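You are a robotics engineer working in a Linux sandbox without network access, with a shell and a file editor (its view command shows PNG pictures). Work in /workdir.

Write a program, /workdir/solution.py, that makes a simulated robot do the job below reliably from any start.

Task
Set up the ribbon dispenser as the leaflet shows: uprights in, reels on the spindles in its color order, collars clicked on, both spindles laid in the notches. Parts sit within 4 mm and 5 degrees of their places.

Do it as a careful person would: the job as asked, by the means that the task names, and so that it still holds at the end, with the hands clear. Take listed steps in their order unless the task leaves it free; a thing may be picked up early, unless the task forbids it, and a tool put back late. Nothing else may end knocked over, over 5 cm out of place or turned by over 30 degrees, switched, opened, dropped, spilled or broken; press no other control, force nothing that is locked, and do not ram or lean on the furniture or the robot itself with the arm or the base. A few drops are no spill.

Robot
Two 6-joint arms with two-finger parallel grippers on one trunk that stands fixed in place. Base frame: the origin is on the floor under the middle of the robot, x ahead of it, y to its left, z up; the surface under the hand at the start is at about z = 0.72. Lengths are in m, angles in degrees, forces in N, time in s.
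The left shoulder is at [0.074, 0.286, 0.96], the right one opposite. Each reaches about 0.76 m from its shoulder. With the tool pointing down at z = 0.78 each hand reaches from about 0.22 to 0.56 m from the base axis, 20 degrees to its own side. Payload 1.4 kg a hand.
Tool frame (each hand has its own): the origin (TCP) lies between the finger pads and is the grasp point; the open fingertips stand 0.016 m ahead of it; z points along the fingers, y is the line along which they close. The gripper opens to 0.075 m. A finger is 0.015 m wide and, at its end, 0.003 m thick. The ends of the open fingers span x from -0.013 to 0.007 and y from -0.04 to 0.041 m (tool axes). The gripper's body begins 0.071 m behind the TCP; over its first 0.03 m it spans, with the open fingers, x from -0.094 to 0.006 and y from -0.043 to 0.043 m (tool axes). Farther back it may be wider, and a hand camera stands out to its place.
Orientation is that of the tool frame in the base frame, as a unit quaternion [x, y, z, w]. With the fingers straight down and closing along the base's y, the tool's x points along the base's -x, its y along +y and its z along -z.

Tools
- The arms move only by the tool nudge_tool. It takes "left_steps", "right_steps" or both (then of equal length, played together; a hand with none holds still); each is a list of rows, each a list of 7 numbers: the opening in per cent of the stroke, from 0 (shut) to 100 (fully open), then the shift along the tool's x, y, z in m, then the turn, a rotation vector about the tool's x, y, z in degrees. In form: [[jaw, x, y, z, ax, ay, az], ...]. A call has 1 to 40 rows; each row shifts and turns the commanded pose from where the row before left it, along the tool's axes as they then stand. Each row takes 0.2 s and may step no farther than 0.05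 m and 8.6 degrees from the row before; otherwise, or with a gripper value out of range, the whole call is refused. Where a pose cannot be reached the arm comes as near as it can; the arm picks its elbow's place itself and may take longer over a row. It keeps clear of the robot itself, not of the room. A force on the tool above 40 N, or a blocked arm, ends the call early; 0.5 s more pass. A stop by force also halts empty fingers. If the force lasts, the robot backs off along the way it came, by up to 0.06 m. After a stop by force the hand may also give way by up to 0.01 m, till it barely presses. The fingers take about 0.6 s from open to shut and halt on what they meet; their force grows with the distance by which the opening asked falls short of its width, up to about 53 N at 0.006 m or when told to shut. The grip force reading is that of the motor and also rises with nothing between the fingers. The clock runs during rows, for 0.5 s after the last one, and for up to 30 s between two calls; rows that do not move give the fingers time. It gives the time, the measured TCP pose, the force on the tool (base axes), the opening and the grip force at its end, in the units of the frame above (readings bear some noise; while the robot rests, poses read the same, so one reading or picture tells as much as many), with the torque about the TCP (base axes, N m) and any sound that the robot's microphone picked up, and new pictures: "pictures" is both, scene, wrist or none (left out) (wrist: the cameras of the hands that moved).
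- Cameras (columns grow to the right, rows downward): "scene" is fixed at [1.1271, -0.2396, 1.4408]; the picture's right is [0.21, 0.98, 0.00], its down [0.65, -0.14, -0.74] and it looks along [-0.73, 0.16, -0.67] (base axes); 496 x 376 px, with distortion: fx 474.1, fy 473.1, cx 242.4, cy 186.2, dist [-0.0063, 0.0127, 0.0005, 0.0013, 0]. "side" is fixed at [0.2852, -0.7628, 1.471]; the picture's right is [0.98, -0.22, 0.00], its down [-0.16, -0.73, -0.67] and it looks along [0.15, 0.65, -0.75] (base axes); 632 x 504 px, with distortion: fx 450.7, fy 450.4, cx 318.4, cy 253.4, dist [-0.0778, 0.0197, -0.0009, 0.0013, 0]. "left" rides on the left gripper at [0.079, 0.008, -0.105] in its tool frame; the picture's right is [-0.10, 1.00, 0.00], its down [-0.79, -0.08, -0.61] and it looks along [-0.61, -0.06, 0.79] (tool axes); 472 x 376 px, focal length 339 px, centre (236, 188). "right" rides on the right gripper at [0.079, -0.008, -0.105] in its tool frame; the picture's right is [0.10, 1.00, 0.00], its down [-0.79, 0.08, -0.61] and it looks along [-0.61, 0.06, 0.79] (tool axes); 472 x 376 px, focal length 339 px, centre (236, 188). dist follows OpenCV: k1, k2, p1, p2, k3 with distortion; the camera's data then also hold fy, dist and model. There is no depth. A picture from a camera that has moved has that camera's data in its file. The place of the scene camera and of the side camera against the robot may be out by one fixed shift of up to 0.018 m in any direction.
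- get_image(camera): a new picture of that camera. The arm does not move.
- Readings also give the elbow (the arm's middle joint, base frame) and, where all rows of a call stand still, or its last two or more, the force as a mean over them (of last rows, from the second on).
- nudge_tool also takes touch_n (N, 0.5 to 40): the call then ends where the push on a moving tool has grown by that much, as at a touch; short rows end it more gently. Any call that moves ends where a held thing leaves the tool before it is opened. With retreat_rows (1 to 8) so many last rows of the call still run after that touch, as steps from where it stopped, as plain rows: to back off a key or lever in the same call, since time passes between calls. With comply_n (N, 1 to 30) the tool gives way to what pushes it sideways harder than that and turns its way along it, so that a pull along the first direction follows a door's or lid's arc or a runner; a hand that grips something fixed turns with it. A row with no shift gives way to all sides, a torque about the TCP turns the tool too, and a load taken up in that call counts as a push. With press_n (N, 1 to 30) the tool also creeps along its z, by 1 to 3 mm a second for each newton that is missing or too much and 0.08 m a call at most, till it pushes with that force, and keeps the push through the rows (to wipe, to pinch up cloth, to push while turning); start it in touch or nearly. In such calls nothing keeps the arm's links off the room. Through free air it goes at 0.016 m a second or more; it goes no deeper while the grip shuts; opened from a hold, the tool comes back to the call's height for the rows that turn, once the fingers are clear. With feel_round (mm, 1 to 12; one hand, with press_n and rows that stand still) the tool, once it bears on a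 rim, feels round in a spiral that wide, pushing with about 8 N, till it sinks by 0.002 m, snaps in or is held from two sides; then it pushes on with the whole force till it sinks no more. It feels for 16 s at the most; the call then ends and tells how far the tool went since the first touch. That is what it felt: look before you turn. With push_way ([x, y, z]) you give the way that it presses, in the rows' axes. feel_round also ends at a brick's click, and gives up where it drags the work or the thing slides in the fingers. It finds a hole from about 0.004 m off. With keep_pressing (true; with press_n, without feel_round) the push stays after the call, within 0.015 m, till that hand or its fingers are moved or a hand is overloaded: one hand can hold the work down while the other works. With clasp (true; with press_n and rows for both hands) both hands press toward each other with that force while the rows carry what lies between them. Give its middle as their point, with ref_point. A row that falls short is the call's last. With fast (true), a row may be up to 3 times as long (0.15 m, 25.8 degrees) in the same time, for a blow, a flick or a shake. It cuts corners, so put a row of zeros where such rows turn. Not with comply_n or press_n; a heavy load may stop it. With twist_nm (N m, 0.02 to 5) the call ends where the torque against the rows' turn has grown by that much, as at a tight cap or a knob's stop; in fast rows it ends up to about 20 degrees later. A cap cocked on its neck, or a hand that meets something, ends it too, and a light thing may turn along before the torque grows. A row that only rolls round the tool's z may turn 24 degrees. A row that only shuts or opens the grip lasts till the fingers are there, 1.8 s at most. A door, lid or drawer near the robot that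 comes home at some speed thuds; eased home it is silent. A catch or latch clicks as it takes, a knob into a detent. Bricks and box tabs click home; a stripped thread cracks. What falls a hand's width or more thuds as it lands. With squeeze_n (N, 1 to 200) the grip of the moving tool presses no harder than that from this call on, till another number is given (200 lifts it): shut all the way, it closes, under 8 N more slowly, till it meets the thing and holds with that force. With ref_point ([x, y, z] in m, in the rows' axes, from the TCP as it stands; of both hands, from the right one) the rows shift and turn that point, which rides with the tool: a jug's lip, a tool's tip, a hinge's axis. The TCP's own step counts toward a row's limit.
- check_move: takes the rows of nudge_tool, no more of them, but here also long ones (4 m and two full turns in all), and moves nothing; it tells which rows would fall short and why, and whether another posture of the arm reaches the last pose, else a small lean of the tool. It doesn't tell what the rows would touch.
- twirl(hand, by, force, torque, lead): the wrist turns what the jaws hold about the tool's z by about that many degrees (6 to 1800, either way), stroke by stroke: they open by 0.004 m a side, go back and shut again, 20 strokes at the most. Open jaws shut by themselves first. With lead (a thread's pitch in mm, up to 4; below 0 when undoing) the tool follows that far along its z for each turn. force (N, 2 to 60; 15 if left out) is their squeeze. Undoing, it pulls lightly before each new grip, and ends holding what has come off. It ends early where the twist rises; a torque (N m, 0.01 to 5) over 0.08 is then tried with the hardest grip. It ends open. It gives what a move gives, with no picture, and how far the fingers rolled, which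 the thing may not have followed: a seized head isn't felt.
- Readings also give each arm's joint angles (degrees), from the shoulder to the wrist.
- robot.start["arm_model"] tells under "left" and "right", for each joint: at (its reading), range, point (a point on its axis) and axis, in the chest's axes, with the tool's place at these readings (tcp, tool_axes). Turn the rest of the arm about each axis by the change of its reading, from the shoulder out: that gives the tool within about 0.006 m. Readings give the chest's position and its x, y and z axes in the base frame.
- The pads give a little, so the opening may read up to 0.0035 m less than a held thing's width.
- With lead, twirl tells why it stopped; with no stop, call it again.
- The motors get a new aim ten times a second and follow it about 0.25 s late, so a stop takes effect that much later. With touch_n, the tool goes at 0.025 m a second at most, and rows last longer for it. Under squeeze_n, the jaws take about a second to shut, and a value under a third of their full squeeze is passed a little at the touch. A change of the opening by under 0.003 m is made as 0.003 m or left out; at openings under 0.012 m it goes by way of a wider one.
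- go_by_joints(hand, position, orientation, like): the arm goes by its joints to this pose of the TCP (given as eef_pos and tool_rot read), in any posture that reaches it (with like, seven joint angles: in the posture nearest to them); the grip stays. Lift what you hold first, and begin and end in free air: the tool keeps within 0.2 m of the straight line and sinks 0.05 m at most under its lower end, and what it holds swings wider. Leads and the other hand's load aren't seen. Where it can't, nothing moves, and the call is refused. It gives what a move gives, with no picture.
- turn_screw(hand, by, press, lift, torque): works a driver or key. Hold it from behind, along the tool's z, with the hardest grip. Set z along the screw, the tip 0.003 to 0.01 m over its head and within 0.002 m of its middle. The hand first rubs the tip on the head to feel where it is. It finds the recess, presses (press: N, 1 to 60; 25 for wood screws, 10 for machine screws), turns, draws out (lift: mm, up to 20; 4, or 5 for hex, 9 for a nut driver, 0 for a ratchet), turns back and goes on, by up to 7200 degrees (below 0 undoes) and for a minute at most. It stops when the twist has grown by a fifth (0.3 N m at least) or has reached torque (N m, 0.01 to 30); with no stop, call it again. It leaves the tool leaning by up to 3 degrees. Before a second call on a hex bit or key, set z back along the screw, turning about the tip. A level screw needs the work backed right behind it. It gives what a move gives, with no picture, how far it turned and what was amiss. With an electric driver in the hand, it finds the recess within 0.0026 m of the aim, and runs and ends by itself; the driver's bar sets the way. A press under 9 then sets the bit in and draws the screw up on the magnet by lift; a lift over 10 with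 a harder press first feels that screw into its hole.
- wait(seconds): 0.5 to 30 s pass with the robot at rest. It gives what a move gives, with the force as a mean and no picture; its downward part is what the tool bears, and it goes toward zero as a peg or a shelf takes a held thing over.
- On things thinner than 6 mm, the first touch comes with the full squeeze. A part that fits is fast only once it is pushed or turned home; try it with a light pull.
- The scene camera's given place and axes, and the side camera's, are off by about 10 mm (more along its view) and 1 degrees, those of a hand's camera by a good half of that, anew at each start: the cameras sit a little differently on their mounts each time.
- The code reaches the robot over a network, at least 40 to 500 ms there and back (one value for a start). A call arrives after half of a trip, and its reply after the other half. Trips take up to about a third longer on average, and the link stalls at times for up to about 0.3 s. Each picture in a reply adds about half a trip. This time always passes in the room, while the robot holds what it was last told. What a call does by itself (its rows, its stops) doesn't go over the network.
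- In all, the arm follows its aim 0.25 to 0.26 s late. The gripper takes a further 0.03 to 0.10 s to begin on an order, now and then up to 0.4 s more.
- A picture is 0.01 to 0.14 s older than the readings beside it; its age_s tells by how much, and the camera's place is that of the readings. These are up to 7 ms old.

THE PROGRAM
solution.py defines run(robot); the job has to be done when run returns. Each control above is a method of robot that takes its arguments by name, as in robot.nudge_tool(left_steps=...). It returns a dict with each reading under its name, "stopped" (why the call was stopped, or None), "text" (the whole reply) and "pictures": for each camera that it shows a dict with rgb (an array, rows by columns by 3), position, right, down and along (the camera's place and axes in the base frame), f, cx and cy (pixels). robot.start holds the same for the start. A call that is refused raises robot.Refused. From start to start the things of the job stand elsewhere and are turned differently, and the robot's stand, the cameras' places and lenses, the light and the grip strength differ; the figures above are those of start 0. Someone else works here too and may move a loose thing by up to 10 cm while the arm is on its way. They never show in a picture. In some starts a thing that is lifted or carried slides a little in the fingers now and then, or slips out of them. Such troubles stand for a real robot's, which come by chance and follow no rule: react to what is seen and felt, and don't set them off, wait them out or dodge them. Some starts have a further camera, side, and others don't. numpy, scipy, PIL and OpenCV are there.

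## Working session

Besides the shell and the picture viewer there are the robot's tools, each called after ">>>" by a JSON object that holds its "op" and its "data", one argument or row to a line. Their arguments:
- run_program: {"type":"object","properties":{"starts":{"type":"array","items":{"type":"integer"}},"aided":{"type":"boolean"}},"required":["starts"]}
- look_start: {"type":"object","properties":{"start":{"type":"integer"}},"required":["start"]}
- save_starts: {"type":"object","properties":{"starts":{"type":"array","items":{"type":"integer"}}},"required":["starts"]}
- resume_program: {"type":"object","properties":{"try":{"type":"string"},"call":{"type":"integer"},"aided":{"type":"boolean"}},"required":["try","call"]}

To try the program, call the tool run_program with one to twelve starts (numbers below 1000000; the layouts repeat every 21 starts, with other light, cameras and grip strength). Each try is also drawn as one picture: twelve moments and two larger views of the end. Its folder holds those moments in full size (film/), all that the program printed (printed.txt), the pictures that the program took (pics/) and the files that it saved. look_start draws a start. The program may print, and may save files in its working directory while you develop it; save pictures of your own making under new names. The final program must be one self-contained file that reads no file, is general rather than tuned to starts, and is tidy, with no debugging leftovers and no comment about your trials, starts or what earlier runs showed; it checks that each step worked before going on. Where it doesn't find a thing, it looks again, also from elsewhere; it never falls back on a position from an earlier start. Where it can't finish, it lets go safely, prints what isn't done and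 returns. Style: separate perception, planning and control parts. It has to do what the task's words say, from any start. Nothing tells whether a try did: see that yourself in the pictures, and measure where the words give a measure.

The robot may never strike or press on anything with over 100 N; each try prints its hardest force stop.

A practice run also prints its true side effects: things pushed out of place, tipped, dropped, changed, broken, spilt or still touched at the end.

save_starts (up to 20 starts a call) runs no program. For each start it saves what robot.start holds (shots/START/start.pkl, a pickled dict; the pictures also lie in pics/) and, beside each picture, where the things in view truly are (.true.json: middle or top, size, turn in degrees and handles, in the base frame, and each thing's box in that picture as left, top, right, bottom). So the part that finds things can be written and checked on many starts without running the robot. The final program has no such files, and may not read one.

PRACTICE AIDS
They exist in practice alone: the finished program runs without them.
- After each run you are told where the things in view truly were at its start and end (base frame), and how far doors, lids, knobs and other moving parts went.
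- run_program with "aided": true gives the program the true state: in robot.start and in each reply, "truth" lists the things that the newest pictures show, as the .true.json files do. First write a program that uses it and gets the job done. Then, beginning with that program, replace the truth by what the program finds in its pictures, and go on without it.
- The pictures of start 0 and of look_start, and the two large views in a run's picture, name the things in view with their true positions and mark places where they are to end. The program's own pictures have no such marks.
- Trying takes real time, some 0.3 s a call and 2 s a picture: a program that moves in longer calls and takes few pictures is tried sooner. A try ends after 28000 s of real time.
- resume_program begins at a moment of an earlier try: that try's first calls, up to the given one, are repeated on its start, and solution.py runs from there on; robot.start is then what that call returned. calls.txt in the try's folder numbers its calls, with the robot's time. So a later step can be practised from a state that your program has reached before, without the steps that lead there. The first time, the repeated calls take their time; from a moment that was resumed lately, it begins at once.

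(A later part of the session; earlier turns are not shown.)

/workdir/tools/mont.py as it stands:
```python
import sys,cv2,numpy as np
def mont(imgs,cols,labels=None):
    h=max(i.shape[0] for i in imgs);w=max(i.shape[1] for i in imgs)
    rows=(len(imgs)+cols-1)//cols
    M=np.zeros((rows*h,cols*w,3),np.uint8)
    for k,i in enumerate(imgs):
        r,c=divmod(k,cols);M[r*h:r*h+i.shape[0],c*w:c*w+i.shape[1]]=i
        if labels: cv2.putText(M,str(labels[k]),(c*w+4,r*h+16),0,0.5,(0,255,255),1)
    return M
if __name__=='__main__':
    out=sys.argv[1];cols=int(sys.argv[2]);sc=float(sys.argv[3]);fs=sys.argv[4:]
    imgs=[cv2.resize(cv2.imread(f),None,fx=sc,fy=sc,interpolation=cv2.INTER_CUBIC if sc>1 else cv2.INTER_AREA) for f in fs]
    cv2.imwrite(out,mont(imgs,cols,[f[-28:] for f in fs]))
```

View /workdir/v/a.jpg

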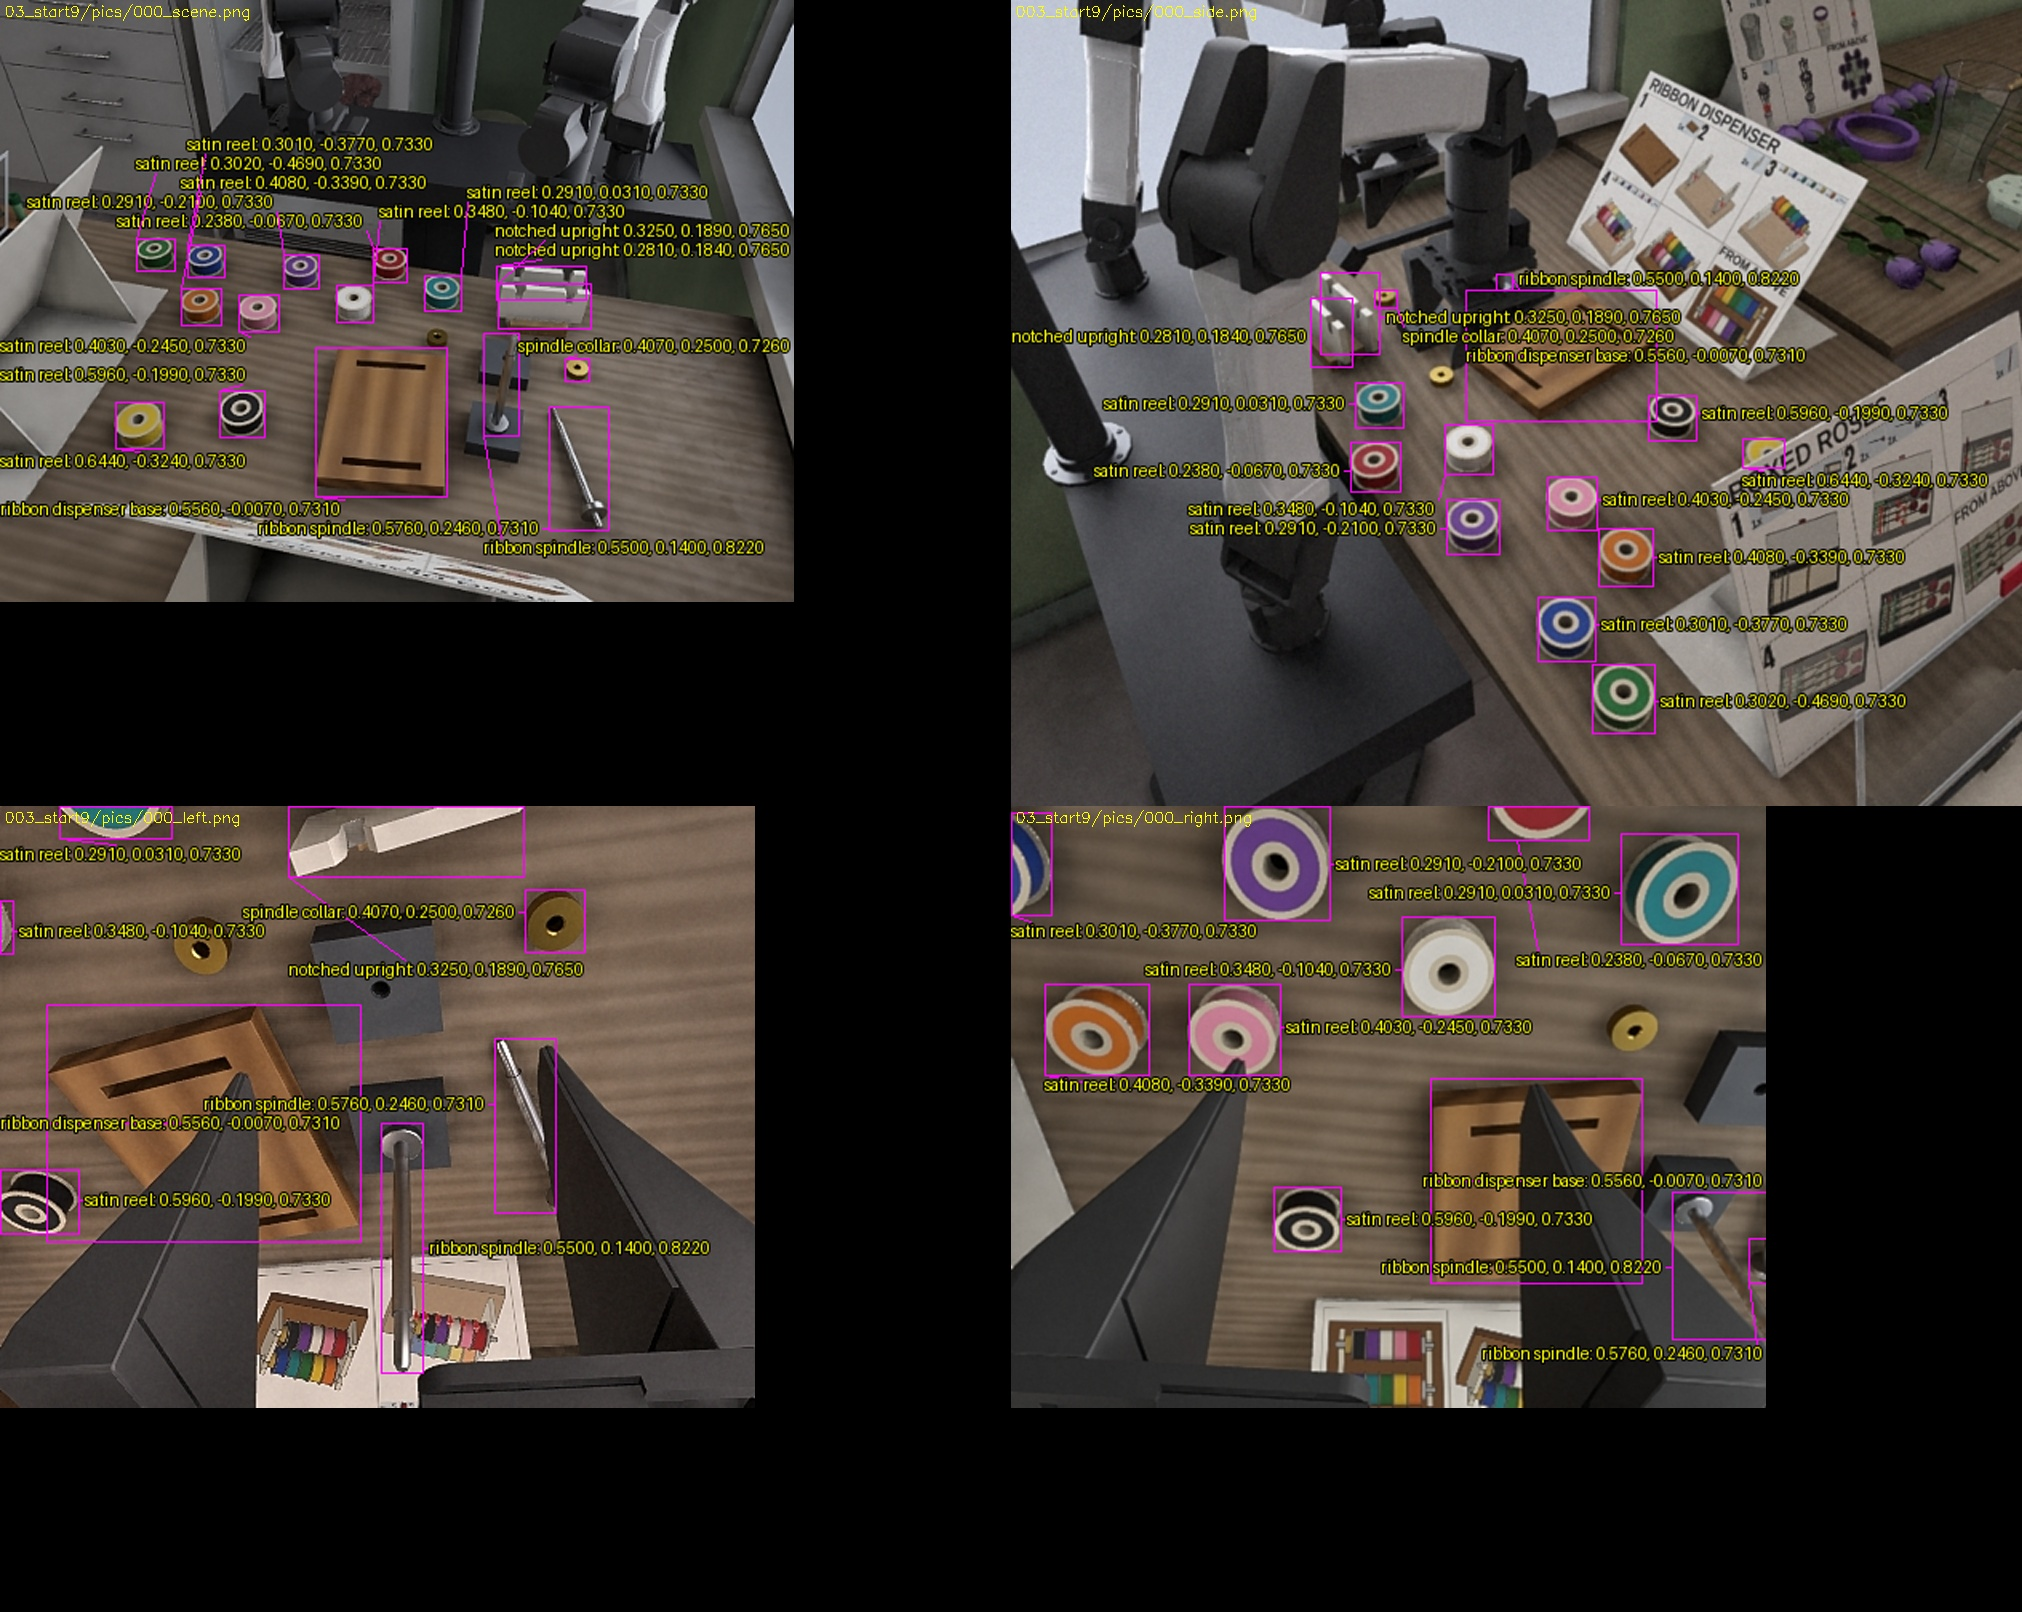

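```bash
cd /workdir; cat > tools/km.py <<'E'
import pickle,numpy as np,glob
np.set_printoptions(precision=4,suppress=True,linewidth=160)
for s in [0,1,2,3,4,8,9]:
  st=pickle.load(open(f'shots/{s}/start.pkl','rb'))
  for h in ['left','right']:
    m=st['arm_model'][h];P=np.array(m['point']);A=np.array(m['axis']);q=np.array(m['at']);T=np.array(m['tool_axes']);tcp=np.array(m['tcp'])
    n=A[1]; r=np.cross(n,[0,0,1])
    def pl(p): d=p-P[0]; return np.array([d@r,p[2],d@n])
    # wrist centre
    M=np.c_[A[5],-A[6]];t=np.linalg.lstsq(M,P[6]-P[5],rcond=None)[0];W=P[5]+A[5]*t[0]
    a,b,c,w=pl(P[1]),pl(P[3]),pl(P[4]),pl(W)
    ang=lambda v:np.degrees(np.arctan2(v[0],v[1]))
    from scipy.spatial.transform import Rotation as Ro
    R=Ro.from_quat(st[h+'_tool_rot']).as_matrix()
    print(s,h,q,'az',round(np.degrees(np.arctan2(r[1],r[0])),2),a,np.array([np.linalg.norm((b-a)[:2]),np.linalg.norm((c-b)[:2]),np.linalg.norm((w-c)[:2])]),np.array([ang(b-a)-q[1],ang(c-b)-q[1]-q[3],ang(w-c)%360-q[1]-q[3]-q[4]]),w[2].round(4),T@(tcp-W), np.abs(T.T-R).max().round(3))
E
python3 tools/km.py
```

```text
0 left [45.3  19.75  0.   77.25 82.48 89.6  45.11] az -45.3 [0.02 0.   0.  ] [0.264  0.2523 0.074 ] [ -0.0108 -13.7382   0.0014] 0.0 [ 0.044  -0.      0.1663] 0.001
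0 right [16.1  13.94  0.   97.84 68.04 89.65 16.14] az 16.1 [0.02   0.     0.0001] [0.264  0.2523 0.074 ] [ -0.0012 -13.7821  -0.0193] -0.0 [ 0.0441 -0.      0.1663] 0.001
1 left [32.8  18.93  0.   85.   75.74 89.6  32.78] az -32.8 [ 0.02    0.     -0.0001] [0.264  0.2522 0.074 ] [  0.0042 -13.771    0.0185] -0.0 [ 0.0439 -0.      0.1663] 0.001
1 right [18.24 16.52  0.   87.44 76.03 90.3  18.28] az 18.24 [0.02 0.   0.  ] [0.264  0.2523 0.074 ] [  0.0018 -13.7556   0.0581] 0.0 [ 0.044  -0.      0.1663] 0.001
2 left [13.95 10.18  0.   93.72 75.83 89.57 13.97] az -13.95 [0.02 0.   0.  ] [0.264  0.2522 0.074 ] [  0.0075 -13.7637   0.0384] -0.0 [ 0.0439 -0.      0.1663] 0.001
2 right [43.96 17.13  0.   79.97 82.77 90.3  43.85] az 43.96 [0.02 0.   0.  ] [0.264  0.2523 0.074 ] [ -0.008  -13.7469   0.0253] -0.0 [0.044  0.     0.1663] 0.001
3 left [22.37 23.13  0.   85.92 72.62 90.48 22.27] az -22.37 [0.02 0.   0.  ] [0.264  0.2522 0.074 ] [  0.0017 -13.7491  -0.0188] -0.0 [0.044  0.     0.1663] 0.001
3 right [-29.59   4.95   0.    93.82  80.69  91.25 -29.41] az -29.59 [ 0.02  0.   -0.  ] [0.264  0.2522 0.074 ] [ -0.0064 -13.7508   0.0006] -0.0 [0.044  0.     0.1663] 0.001
4 left [45.75 20.44  0.   77.86 81.23 90.43 45.62] az -45.75 [ 0.0199  0.     -0.    ] [0.264  0.2522 0.0739] [  0.0153 -13.7371   0.0369] 0.0 [ 0.0439 -0.      0.1663] 0.001
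4 right [14.17 10.98  0.   87.15 81.91 89.67 14.23] az 14.16 [0.02 0.   0.  ] [0.264  0.2523 0.074 ] [ -0.0128 -13.7491  -0.0027] 0.0 [0.044  0.     0.1663] 0.001
8 left [-35.68  24.36   0.    83.88  70.97  90.91 -35.56] az 35.68 [ 0.02    0.     -0.0001] [0.264  0.2523 0.0739] [ -0.0092 -13.7616   0.0301] -0.0 [ 0.044  -0.      0.1663] 0.001
8 right [29.2  12.68  0.   90.86 76.29 89.66 29.28] az 29.2 [0.02   0.     0.0001] [0.264  0.2522 0.074 ] [  0.0038 -13.7444   0.0024] 0.0 [0.0439 0.     0.1663] 0.001
9 left [21.3  21.37  0.   87.28 71.96 90.41 21.29] az -21.3 [ 0.02  0.   -0.  ] [0.264  0.2522 0.074 ] [  0.0141 -13.7594   0.0171] 0.0 [ 0.0439 -0.      0.1663] 0.001
9 right [27.58  9.88  0.   96.26 73.5  89.57 27.62] az 27.58 [0.02 0.   0.  ] [0.264  0.2523 0.074 ] [  0.0109 -13.7544   0.0076] -0.0 [0.0441 0.     0.1663] 0.001
```

```bash
cd /workdir; mkdir -p exp; cat > exp/base.py <<'E'
import numpy as np, pickle, time, os
from scipy.spatial.transform import Rotation as Rot
np.set_printoptions(precision=4,suppress=True,linewidth=170)
SIGN={'right':1.0,'left':-1.0}
def rx(a): return Rot.from_euler('x',a,degrees=True).as_matrix()
def ry(a): return Rot.from_euler('y',a,degrees=True).as_matrix()
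def rz(a): return Rot.from_euler('z',a,degrees=True).as_matrix()
def rv(R): return Rot.from_matrix(R).as_rotvec(degrees=True)
def rm(v): return Rot.from_rotvec(v,degrees=True).as_matrix()
TOOL=np.array([0.044,0,0.1663]); L1,L2,L3=0.264,0.2523,0.074
LO=np.array([-148,-88,2,-88,2,-118.]);HI=np.array([173,118,175,88,178,118.])
def root(h): return np.array([0.06,-0.3*SIGN[h],0.96])
def fk(h,q):
    s=SIGN[h];A=rz(s*q[0]);ez=np.array([0,0,1.])
    p=root(h)+A@(np.array([0.02,0,0])+ry(q[1])@ez*L1+ry(q[1]+q[2]-13.755)@ez*L2+ry(q[1]+q[2]+q[3])@ez*L3)
    R=A@ry(q[1]+q[2]+q[3])@rx(s*(q[4]-90))@rz(s*q[5])
    return p+R@TOOL,R
def ik(h,p,R):
    s=SIGN[h];W=p-R@TOOL-root(h);az=np.degrees(np.arctan2(W[1],W[0]))
    phi,b,c=Rot.from_matrix(rz(-az)@R).as_euler('YXZ',degrees=True); phi%=360
    r=np.hypot(W[0],W[1])-0.02-L3*np.sin(np.radians(phi));z=W[2]-L3*np.cos(np.radians(phi))
    d=np.hypot(r,z);ce=(d*d-L1*L1-L2*L2)/(2*L1*L2)
    if abs(ce)>1: return None
    e=np.arccos(ce);q2=np.degrees(np.arctan2(r,z)-np.arctan2(L2*np.sin(e),L1+L2*np.cos(e)));q3=np.degrees(e)+13.755
    q=np.array([s*az,q2,q3,phi-q2-q3,90+s*b,s*c])
    return q if np.all(q>=LO)&np.all(q<=HI) else None
def down(az=0,tilt=0,roll=0): return rz(az)@ry(180-tilt)@rz(roll)
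class Bot:
    def __init__(s,robot):
        s.r=robot;s.log=[('start',None,robot.start)];s.last=robot.start
        s.cmd={h:s.pose(h) for h in SIGN};s.jaw={h:100 for h in SIGN}
    def pose(s,h): return np.array(s.last[h+'_eef_pos']),Rot.from_quat(s.last[h+'_tool_rot']).as_matrix()
    def q(s,h): return np.delete(s.last[h+'_joint angles'],2)
    def call(s,name,tag='',**k):
        t=time.time();r=getattr(s.r,name)(**k)
        s.last={**s.last,**r};s.log.append((tag,dict(k,name=name,cmd=dict(s.cmd),real=time.time()-t),dict(s.last,pictures=r.get('pictures'))));return r
    def rows(s,h,p,R,step=0.04,turn=7.0):
        p0,R0=s.cmd[h];w=rv(R0.T@R);n=max(1,int(np.ceil(max(np.linalg.norm(p-p0)/step,np.linalg.norm(w)/turn))))
        out=[]
        for i in range(n):
            Ri=R0@rm(w*i/n);out.append([s.jaw[h],*map(float,Ri.T@(p-p0)/n),*map(float,w/n)])
        s.cmd[h]=(np.array(p,float),R);return out
    def move(s,h,p,R,tag='',step=0.04,turn=7.0,still=0,**k):
        rows=s.rows(h,np.array(p,float),R,step,turn)+[[s.jaw[h],0,0,0,0,0,0]]*still
        for i in range(0,len(rows),40):
            r=s.call('nudge_tool',tag,**{h+'_steps':rows[i:i+40]},**k)
            if r['stopped']:break
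        s.show(h,tag,r);return r
    def grip(s,h,jaw,n=3,tag='grip',**k):
        s.jaw[h]=jaw;r=s.call('nudge_tool',tag,**{h+'_steps':[[jaw,0,0,0,0,0,0]]*n},**k);s.show(h,tag,r);return r
    def show(s,h,tag,r):
        p,R=s.pose(h);pc,Rc=s.cmd[h];qc=ik(h,pc,Rc)
        print(len(s.log)-1,tag,h,'t',s.last['clock'],'p',p,'dp',((p-pc)*1e3).round(1),'dq',None if qc is None else (s.q(h)-qc).round(1),'F',s.last[h+'_ft_force'],'w',s.last[h+'_width'],s.last[h+'_grip_force'],r['stopped'],{k:v for k,v in r.items() if 'sound' in k or 'heard' in k} or '')
    def pic(s,c,tag=''): return s.call('get_image',tag,camera=c)['pictures'][c]
    def save(s): pickle.dump(s.log,open('log.pkl','wb'))
def run(robot):
    b=Bot(robot)
    try: main(b)
    finally: b.save()
E
cat > exp/e1.py <<'E'
def main(b):
    print(os.getcwd(), os.cpu_count())
    print(b.last.get('truth'))
    h='right'
    r=b.move(h,[0.36,-0.2,0.90],down(15),'a');print(r['text']);print(r.keys())
    for i in range(3): b.grip(h,100,2,'still')
    for i in range(6):
        p,R=b.cmd[h];b.move(h,p+[0.002,0,0],R,'x+2')
    for i in range(6):
        p,R=b.cmd[h];b.move(h,p-[0.002,0,0],R,'x-2')
    for i in range(6):
        p,R=b.cmd[h];b.move(h,p+[0,0.002,0],R,'y+2')
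    for i in range(6):
        p,R=b.cmd[h];b.move(h,p-[0,0.002,0],R,'y-2')
    r=b.call('get_image',camera='right');print(r['text'],r.keys())
    b.move(h,[0.58,-0.03,0.90],down(15,25),'leaf',pictures='wrist')
    b.move(h,[0.62,-0.03,0.98],down(15,30),'leaf',pictures='wrist')
    b.move(h,[0.68,-0.08,0.97],down(15,40),'leaf',pictures='both')
    b.move(h,[0.66,-0.08,0.87],down(15,35),'leaf',pictures='wrist')
    b.move(h,[0.66,0.03,0.87],down(25,40),'leaf',pictures='wrist')
    b.pic('side')
    print([(l[0],round(l[1]['real'],2)) for l in b.log[1:]])
E
cat exp/base.py exp/e1.py > solution.py
```

```text
(no output)
```

>>> {"op": "run_program", "data": {
  "starts": [0],
  "aided": true
}}

```text
start 0: the program ran to its end; ended at 36 s after 35 calls; force stops 0; side effects: none; picture: runs/004_start0/film.png
truly, at the start (base frame, m): ribbon dispenser base middle [0.5, -0.07, 0.731], turned -90.0 degrees; notched upright middle [0.404, 0.27, 0.765], turned -68.0 degrees; notched upright middle [0.444, 0.287, 0.765], turned -68.0 degrees; ribbon spindle middle [0.647, 0.109, 0.731], turned -37.0 degrees; satin reel middle [0.319, -0.042, 0.733], turned -83.0 degrees; satin reel middle [0.293, -0.486, 0.733], turned 45.0 degrees; satin reel middle [0.641, -0.078, 0.733], turned -132.0 degrees; satin reel middle [0.309, -0.227, 0.733], turned -112.0 degrees; satin reel middle [0.655, 0.034, 0.733], turned -175.0 degrees; ribbon spindle middle [0.361, 0.056, 0.731], turned -70.0 degrees; satin reel middle [0.417, -0.327, 0.733], turned 135.0 degrees; satin reel middle [0.3, -0.14, 0.733], turned -86.0 degrees; satin reel middle [0.538, -0.322, 0.733], turned 64.0 degrees; satin reel middle [0.263, 0.059, 0.733], turned 105.0 degrees; satin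 reel middle [0.31, -0.378, 0.733], turned -95.0 degrees; spindle collar middle [0.468, -0.219, 0.726], turned 51.0 degrees
truly, at the end (base frame, m): ribbon dispenser base middle [0.5, -0.07, 0.731], turned -90.0 degrees; notched upright middle [0.404, 0.27, 0.765], turned -68.0 degrees; notched upright middle [0.444, 0.287, 0.765], turned -68.0 degrees; ribbon spindle middle [0.647, 0.109, 0.731], turned -37.0 degrees; satin reel middle [0.319, -0.042, 0.733], turned -83.0 degrees; satin reel middle [0.293, -0.486, 0.733], turned 45.0 degrees; satin reel middle [0.641, -0.078, 0.733], turned -132.0 degrees; satin reel middle [0.309, -0.227, 0.733], turned -112.0 degrees; satin reel middle [0.655, 0.034, 0.733], turned -175.0 degrees; ribbon spindle middle [0.361, 0.056, 0.731], turned -70.0 degrees; satin reel middle [0.417, -0.327, 0.733], turned 135.0 degrees; satin reel middle [0.3, -0.14, 0.733], turned -86.0 degrees; satin reel middle [0.538, -0.322, 0.733], turned 64.0 degrees; satin reel middle [0.263, 0.059, 0.733], turned 105.0 degrees; satin reel middle [0.31, -0.378, 0.733], turned -95.0 degrees; spindle collar middle [0.468, -0.219, 0.726], turned 51.0 degrees
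1  0.2 -0.1 -0.2 -0.2] F [-1.5, -1.5, 0.0] w 0.075 0.0 None 
20 y+2 right t 19.7 p [ 0.3594 -0.1926  0.8993] dp [-0.6 -0.6 -0.7] dq [-0.1 -0.1  0.3 -0.1 -0.2 -0.2] F [-5.3, -2.2, -0.7] w 0.075 0.1 None 
21 y+2 right t 20.6 p [ 0.359  -0.1908  0.8998] dp [-1.  -0.8 -0.2] dq [-0.1 -0.2  0.4 -0.2 -0.2 -0.2] F [-2.6, -0.8, -2.6] w 0.075 0.1 None 
22 y+2 right t 21.5 p [ 0.3598 -0.1896  0.9   ] dp [-0.2 -1.6  0. ] dq [-0.3 -0.3  0.3 -0.1 -0.2 -0.3] F [-4.6, -1.8, -0.9] w 0.075 0.0 None 
23 y-2 right t 22.5 p [ 0.3602 -0.1899  0.9   ] dp [0.2 0.1 0. ] dq [-0.  -0.1  0.1 -0.2 -0.2 -0.1] F [-0.1, -1.1, -0.2] w 0.075 0.0 None 
24 y-2 right t 23.4 p [ 0.3605 -0.1906  0.9002] dp [0.5 1.4 0.2] dq [ 0.1  0.  -0.1 -0.1 -0.2  0.2] F [-0.5, -0.2, -0.6] w 0.075 0.0 None 
25 y-2 right t 24.4 p [ 0.3605 -0.1922  0.9001] dp [0.5 1.8 0.1] dq [ 0.2  0.2 -0.2 -0.1 -0.2  0.3] F [1.9, 1.2, 1.1] w 0.075 0.1 None 
26 y-2 right t 25.3 p [ 0.3612 -0.1944  0.8997] dp [ 1.2  1.6 -0.3] dq [ 0.1  0.3 -0.4 -0.  -0.1  0.3] F [3.8, 2.9, 1.7] w 0.075 0.0 None 
27 y-2 right t 26.2 p [ 0.3612 -0.1964  0.8994] dp [ 1.2  1.6 -0.6] dq [ 0.1  0.4 -0.4  0.  -0.1  0.2] F [2.1, 0.8, 0.2] w 0.075 0.0 None 
28 y-2 right t 27.2 p [ 0.3608 -0.1981  0.8992] dp [ 0.8  1.9 -0.8] dq [ 0.2  0.5 -0.4  0.1 -0.1  0.4] F [1.4, 0.8, -0.3] w 0.075 0.1 None 
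taken dict_keys(['stopped', 'text', 'taken', 'truth', 'pictures'])
30 leaf right t 29.6 p [ 0.5539 -0.0518  0.9006] dp [-26.1 -21.8   0.6] dq None F [-1.5, -1.6, -0.7] w 0.075 0.1 None 
31 leaf right t 30.7 p [ 0.5544 -0.0514  0.9032] dp [-65.6 -21.4 -76.8] dq None F [0.6, -0.9, 0.3] w 0.075 0.1 None 
32 leaf right t 32.1 p [ 0.6096 -0.1049  0.8795] dp [-70.4 -24.9 -90.5] dq None F [-11.9, -3.3, -2.8] w 0.075 0.0 None 
33 leaf right t 33.6 p [ 0.5809 -0.1076  0.7949] dp [-79.1 -27.6 -75.1] dq None F [0.8, -0.1, 2.4] w 0.075 0.0 None 
34 leaf right t 35.1 p [0.5808 0.0031 0.7883] dp [-79.2 -26.9 -81.7] dq None F [-10.8, -5.9, 0.7] w 0.075 0.0 None 
[('a', 0.54), ('still', 0.38), ('still', 0.43), ('still', 0.43), ('x+2', 0.36), ('x+2', 0.68), ('x+2', 0.42), ('x+2', 0.45), ('x+2', 0.37), ('x+2', 0.35), ('x-2', 0.39), ('x-2', 0.75), ('x-2', 0.48), ('x-2', 0.51), ('x-2', 0.34), ('x-2', 0.5), ('y+2', 0.48), ('y+2', 0.82), ('y+2', 0.35), ('y+2', 0.5), ('y+2', 0.42), ('y+2', 0.34), ('y-2', 0.35), ('y-2', 0.62), ('y-2', 0.34), ('y-2', 0.36), ('y-2', 0.36), ('y-2', 0.37), ('', 0.5), ('leaf', 1.31), ('leaf', 0.88), ('leaf', 1.48), ('leaf', 0.89), ('leaf', 0.9), ('', 0.83)]
```

```bash
cd /workdir; ls -R runs/004_start0 | head -70 | tr '\n' ' '; cut -c1-400 runs/004_start0/printed.txt | head -42; tail -3 runs/004_start0/calls.txt | cut -c1-300; python3 -c "
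import pickle
L=pickle.load(open('runs/004_start0/log.pkl','rb'))
print(L[30][2]['text'][:500]);print(L[32][2]['text'][:500])"
```

```text
runs/004_start0: calls.txt film film.png log.pkl pics printed.txt solution.py  runs/004_start0/film: 00_0s.png 01_6s.png 02_6s.png 03_11s.png 04_17s.png 05_17s.png 06_22s.png 07_22s.png 08_30s.png 09_32s.png 10_32s.png 11_36s.png  runs/004_start0/pics: 000_left.json 000_left.png 000_right.json 000_right.png 000_scene.json 000_scene.png 000_side.json 000_side.png 033_right.json 033_right.png 034_right.json 034_right.png 036_right.json 036_right.png 037_right.json 037_right.png 037_scene.json 037_scene.png 038_right.json 038_right.png 039_right.json 039_right.png 040_side.json 040_side.png /workdir/runs/004_start0 2
[{'name': 'ribbon dispenser base', 'centre': [0.5, -0.07, 0.731], 'size': [0.22, 0.16, 0.022], 'yaw': -90.0, 'tilt': 0, 'foot_top_z': [0.72, 0.742]}, {'name': 'notched upright', 'centre': [0.404, 0.27, 0.765], 'size': [0.13, 0.01, 0.078], 'yaw': -68.0, 'tilt': 0, 'foot_top_z': [0.726, 0.804]}, {'name': 'notched upright', 'centre': [0.444, 0.287, 0.765], 'size': [0.13, 0.01, 0.078], 'yaw': -68.0, '
1 a right t 1.2 p [ 0.3595 -0.1999  0.9004] dp [-0.5  0.1  0.4] dq [-0.  -0.1  0.1  0.1 -0.1  0.5] F [4.3, 0.5, 0.5] w 0.075 0.0 None 
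clock: 1.2
left_eef_pos: [0.2697, 0.042, 0.9978]
left_tool_rot: [0.002, 1.0, -0.006, 0.001]
left_ft_force: [0.3, -0.3, 0.7]
left_wrist_torque: [-0.02, 0.02, -0.01]
left_width: 0.075
left_grip_force: 0.0
left_joint angles: [45.3, 19.8, 0.0, 77.3, 82.5, 89.6, 45.1]
left_elbow: [0.137, 0.222, 1.2078]
right_eef_pos: [0.3595, -0.1999, 0.9004]
right_tool_rot: [-0.125, 0.992, 0.001, 0.0]
right_ft_force: [4.3, 0.5, 0.5]
right_wrist_torque: [-0.01, 0.06, -0.08]
right_width: 0.075
right_grip_force: 0.0
right_joint angles: [18.0, 21.3, 0.0, 97.4, 61.3, 89.9, 3.5]
right_elbow: [0.1698, -0.264, 1.2061]
right joints allow a turn about the tool's z of: [120.0, -120.0]
chest position: [-0.0, 0.0, 0.9599]
chest axes: [[1.0, 0.0, 0.0], [0.0, 1.0, 0.0], [0.0, 0.0, 1.0]]
dict_keys(['stopped', 'text', 'clock', 'left_eef_pos', 'left_tool_rot', 'left_ft_force', 'left_wrist_torque', 'left_width', 'left_grip_force', 'left_joint angles', 'left_elbow', 'right_eef_pos', 'right_tool_rot', 'right_ft_force', 'right_wrist_torque', 'right_width', 'right_grip_force', 'right_joint angles', 'right_elbow', "right joints allow a turn about the tool's z of", 'chest position', 'chest
2 still right t 2.4 p [ 0.3593 -0.2     0.9001] dp [-0.7  0.   0.1] dq [-0.1 -0.   0.1  0.1 -0.1  0.4] F [-0.5, -0.9, -0.1] w 0.075 0.1 None 
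3 still right t 3.5 p [ 0.3593 -0.1999  0.9001] dp [-0.7  0.1  0.1] dq [-0.1 -0.   0.1  0.1 -0.1  0.4] F [-0.9, -0.7, 0.3] w 0.075 0.1 None 
4 still right t 4.6 p [ 0.3593 -0.1999  0.9001] dp [-0.7  0.1  0.1] dq [-0.1 -0.   0.1  0.1 -0.1  0.4] F [-0.9, -0.1, 0.5] w 0.075 0.1 None 
5 x+2 right t 5.6 p [ 0.3606 -0.1999  0.8996] dp [-1.4  0.1 -0.4] dq [-0.  -0.1  0.3  0.  -0.1  0.3] F [-2.9, -1.3, -0.3] w 0.075 0.0 None 
6 x+2 right t 6.6 p [ 0.363  -0.1998  0.8999] dp [-1.   0.2 -0.1] dq [-0.  -0.2  0.4 -0.1 -0.1  0.4] F [-3.0, -1.2, -0.6] w 0.075 0.1 None 
7 x+2 right t 7.5 p [ 0.365  -0.1998  0.8993] dp [-1.   0.2 -0.7] dq [-0.  -0.2  0.5 -0.3 -0.1  0.3] F [-2.3, -1.1, -0.1] w 0.075 0.0 None 
8 x+2 right t 8.4 p [ 0.3679 -0.1992  0.9001] dp [-0.1  0.8  0.1] dq [ 0.1 -0.3  0.3 -0.4 -0.1  0.3] F [-2.1, -0.1, -0.7] w 0.075 0.0 None 
9 x+2 right t 9.4 p [ 0.3703 -0.1993  0.8998] dp [ 0.3  0.7 -0.2] dq [ 0.1 -0.1  0.2 -0.3 -0.1  0.2] F [-3.2, 0.0, -1.0] w 0.075 0.0 None 
10 x+2 right t 10.3 p [ 0.3719 -0.1989  0.8999] dp [-0.1  1.1 -0.1] dq [ 0.1 -0.2  0.3 -0.4 -0.1  0.3] F [-1.3, -0.8, -0.6] w 0.075 0.0 None 
11 x-2 right t 11.3 p [ 0.3719 -0.1986  0.9   ] dp [1.9 1.4 0. ] dq [ 0.1  0.1 -0.3 -0.2 -0.1  0.2] F [0.4, -0.1, 0.2] w 0.075 0.0 None 
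12 x-2 right t 12.2 p [ 0.369  -0.1993  0.8979] dp [ 1.   0.7 -2.1] dq [-0.   0.5 -0.3 -0.1 -0.1  0.1] F [1.8, 0.8, -0.2] w 0.075 0.1 None 
13 x-2 right t 13.1 p [ 0.367  -0.1998  0.8977] dp [ 1.   0.2 -2.3] dq [-0.   0.7 -0.3 -0.  -0.1 -0. ] F [2.4, 0.4, -0.2] w 0.075 0.1 None 
14 x-2 right t 14.1 p [ 0.3648 -0.2002  0.8984] dp [ 0.8 -0.2 -1.6] dq [-0.1  0.6 -0.3  0.1 -0.1 -0.1] F [7.0, 2.6, -0.2] w 0.075 0.0 None 
15 x-2 right t 15.0 p [ 0.3627 -0.2013  0.8985] dp [ 0.7 -1.3 -1.5] dq [-0.3  0.5 -0.2  0.  -0.1 -0.2] F [6.3, 0.9, 1.1] w 0.075 0.0 None 
16 x-2 right t 15.9 p [ 0.36   -0.2009  0.8983] dp [ 0.  -0.9 -1.7] dq [-0.2  0.5 -0.   0.1 -0.1 -0.2] F [2.8, 0.3, 1.6] w 0.075 0.1 None 
17 y+2 right t 16.9 p [ 0.3594 -0.1993  0.8985] dp [-0.6 -1.3 -1.5] dq [-0.2  0.2  0.1  0.  -0.1 -0.3] F [3.0, 0.7, 0.3] w 0.075 0.1 None 
18 y+2 right t 17.8 p [ 0.3588 -0.1974  0.8985] dp [-1.2 -1.4 -1.5] dq [-0.2  0.2  0.2 -0.  -0.1 -0.3] F [0.0, -0.7, -1.1] w 0.075 0.0 None 
19 y+2 right t 18.7 p [ 0.3592 -0.1948  0.899 ] dp [-0.8 -0.8 -1. ] dq [-0.1  0.1  0.2 -0.1 -0.2 -0.2] F [-1.5, -1.5, 0.0] w 0.075 0.0 None 
33 33.6 s nudge_tool
34 35.1 s nudge_tool
35 35.4 s get_image
clock: 29.6
left_eef_pos: [0.2697, 0.042, 0.9978]
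left_tool_rot: [0.002, 1.0, -0.006, 0.001]
left_ft_force: [0.0, -0.4, 0.0]
left_wrist_torque: [-0.01, 0.02, -0.01]
left_width: 0.075
left_grip_force: 0.1
left_joint angles: [45.3, 19.8, 0.0, 77.3, 82.5, 89.6, 45.1]
left_elbow: [0.137, 0.222, 1.2078]
right_eef_pos: [0.5539, -0.0518, 0.9006]
right_tool_rot: [-0.13, 0.973, 0.029, 0.19]
right_ft_force: [-1.5, -1.6, -0.7]
right_wrist_torque: [0.05, -0.06, 0.04]
right_width: 0.075
right_grip_force: 0.1
clock: 32.1
left_eef_pos: [0.2697, 0.042, 0.9978]
left_tool_rot: [0.002, 1.0, -0.006, 0.001]
left_ft_force: [0.1, 1.2, -1.3]
left_wrist_torque: [-0.01, 0.0, 0.01]
left_width: 0.075
left_grip_force: 0.1
left_joint angles: [45.3, 19.8, 0.0, 77.2, 82.5, 89.6, 45.1]
left_elbow: [0.137, 0.222, 1.2078]
right_eef_pos: [0.6096, -0.1049, 0.8795]
right_tool_rot: [-0.123, 0.955, 0.034, 0.269]
right_ft_force: [-11.9, -3.3, -2.8]
right_wrist_torque: [0.02, -0.1, -0.13]
right_width: 0.075
right_grip_force: 0.
```

```bash
cd /workdir; python3 tools/mont.py v/a.jpg 2 1.7 runs/004_start0/pics/03{3,7,8,9}_right.png; python3 -c "
import pickle
L=pickle.load(open('runs/004_start0/log.pkl','rb'))
print(L[30][2]['text'][480:1100]);print(L[32][2]['text'][480:1100])"
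```

```text
ight_grip_force: 0.1
right_joint angles: [27.0, 67.6, 0.0, 17.9, 72.8, 94.1, 11.1]
right_elbow: [0.2949, -0.18, 1.0611]
right hand out of reach, approached as far as the arm can: row 7 (row 7: the arm can't take that pose from this posture; short by 0.033 m and 3.0 degrees)
right joints allow a turn about the tool's z of: [10.0, -130.0]
chest position: [-0.0, 0.0, 0.9599]
chest axes: [[1.0, 0.0, 0.0], [0.0, 1.0, 0.0], [0.0, 0.0, 1.0]]
right_grip_force: 0.0
right_joint angles: [20.0, 57.8, 0.0, 44.4, 46.4, 92.9, 4.6]
right_elbow: [0.2892, -0.2169, 1.101]
right joints allow a turn about the tool's z of: [110.0, -120.0]
chest position: [-0.0, 0.0, 0.9599]
chest axes: [[1.0, 0.0, 0.0], [0.0, 1.0, 0.0], [0.0, 0.0, 1.0]]
```

View /workdir/v/a.jpg

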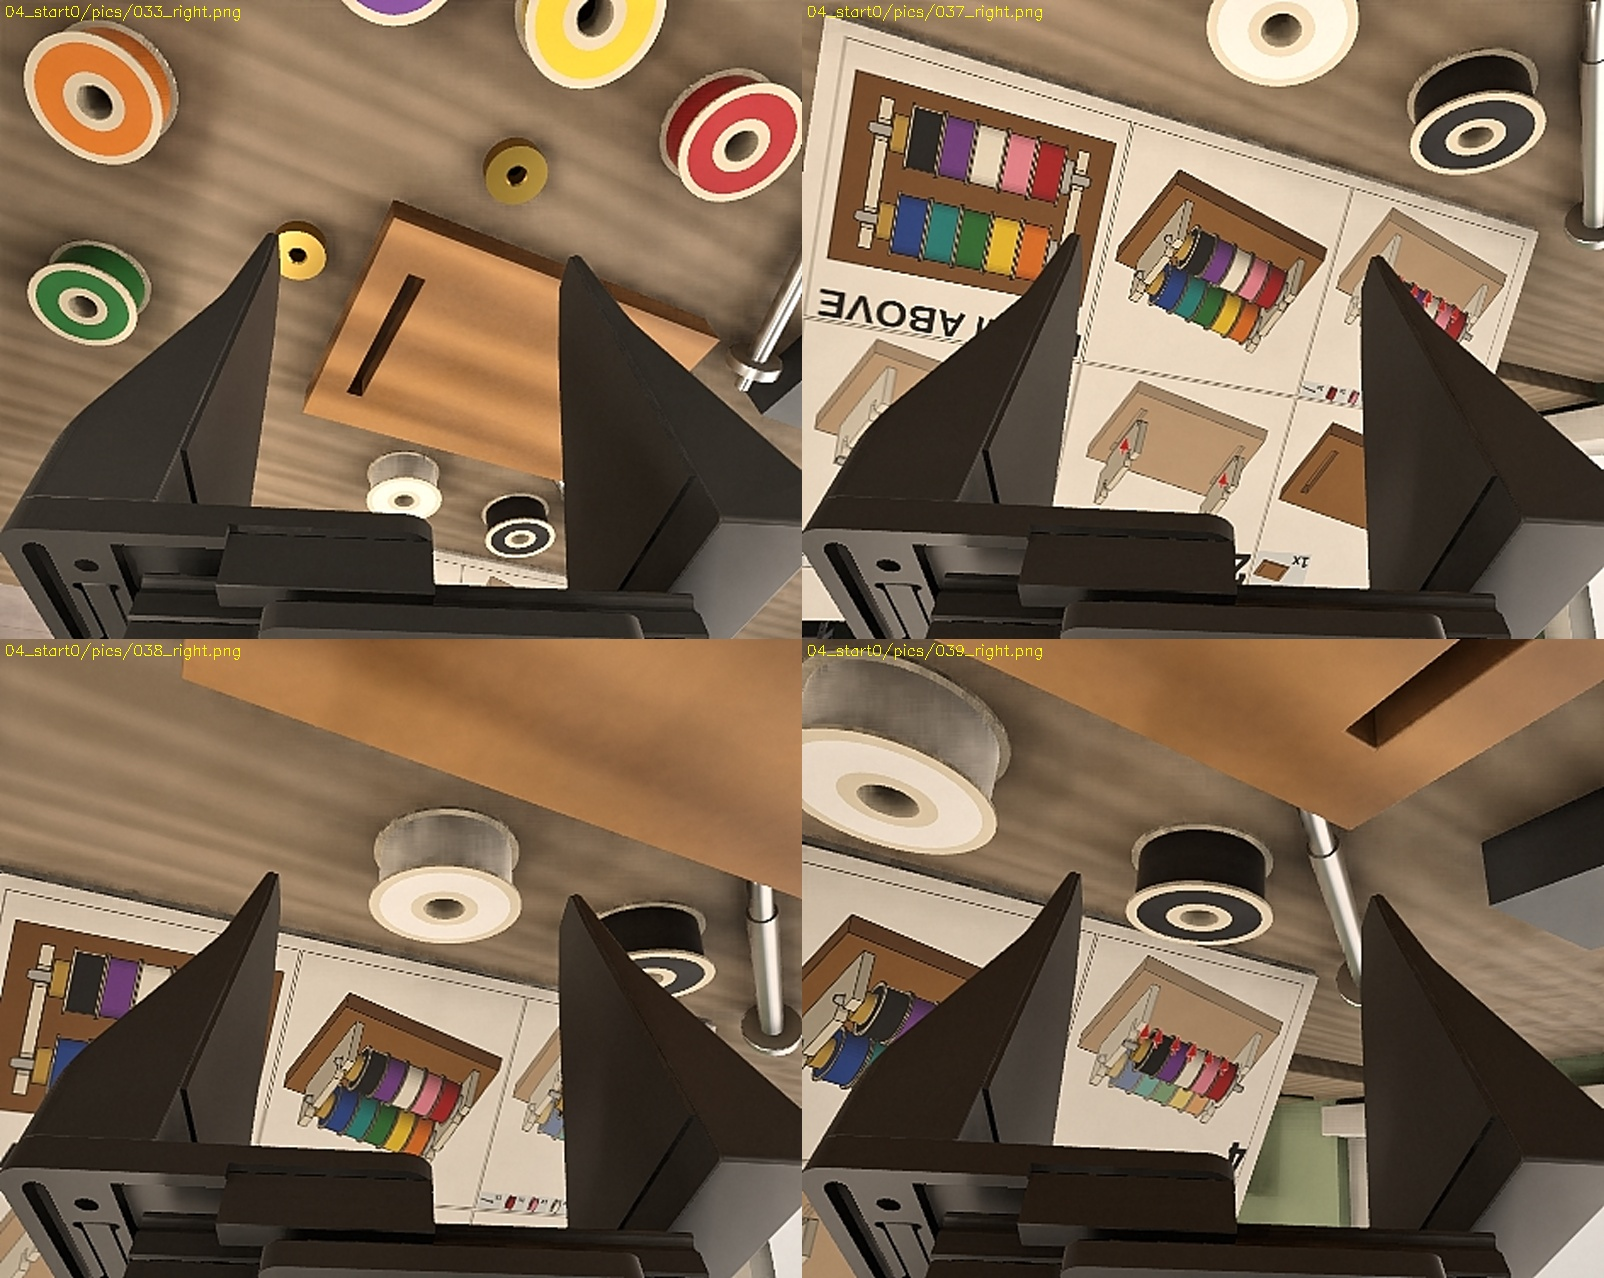

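```bash
cd /workdir; cat > tools/leaf.py <<'E'
import pickle,cv2,numpy as np,os,sys
sys.path.insert(0,'tools');from mont import mont
ims=[];lab=[]
for s in list(range(5))+[26]+list(range(6,21)):
    best=None
    for ss in (s,s+21):
      if not os.path.exists(f'shots/{ss}'):continue
      st=pickle.load(open(f'shots/{ss}/start.pkl','rb'))
      for c in ('scene','side'):
        p=st['pictures'].get(c)
        if p is None or p['position'][0]>0.5: continue
        d=np.array([0.8,-0.02,0.83])-p['position'];u=p['cx']+p['f']*(d@p['right'])/(d@p['along']);v=p['cy']+p['f']*(d@p['down'])/(d@p['along'])
        sc=p['f']/np.linalg.norm(d)
        if best is None or sc>best[0]: best=(sc,cv2.resize(cv2.getRectSubPix(p['rgb'][...,::-1].copy(),(int(sc*.45),int(sc*.45)),(u,v)),(260,260),interpolation=cv2.INTER_CUBIC))
    if best: ims.append(best[1]);lab.append(s)
cv2.imwrite('v/a.jpg',mont(ims,7,lab))
E
python3 tools/leaf.py
cat > exp/e2.py <<'E'
def main(b):
    rng=np.random.default_rng(1)
    b.move('left',[0.33,0.40,0.95],down(20),'park')
    h='right';n=0
    while n<70:
        tgt=np.array([rng.uniform(0.33,0.55),rng.uniform(-0.38,0.0),0.74])
        az=np.degrees(np.arctan2(tgt[1]+0.3,tgt[0]-0.06))
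        R=down(az+rng.uniform(-30,30),rng.uniform(-15,35),0)@rx(rng.uniform(-30,30))@rz(rng.uniform(-80,80))
        al=R@np.array([-0.42,0.04,0.9]);
        if al[2]>-0.6: continue
        cam=tgt-al*rng.uniform(0.28,0.42);p=cam-R@np.array([0.079,-0.008,-0.105])
        q=ik(h,p,R)
        if q is None or p[2]<0.85 or q[2]<35 or q[3]>84 or abs(q[5])>105 or p[1]<-0.36 or p[0]<0.27 or (p-R@TOOL)[1]<-0.38: continue
        p0,R0=b.cmd[h];w=rv(R0.T@R)
        qs=[ik(h,p0+(p-p0)*t,R0@rm(w*t)) for t in np.linspace(0,1,15)]
        if any(x is None or x[3]>86 or abs(x[5])>112 for x in qs):continue
        b.move(h,p,R,'cal',still=2,pictures='wrist');n+=1
E
cat exp/base.py exp/e2.py > solution.py
```

```text
(no output)
```

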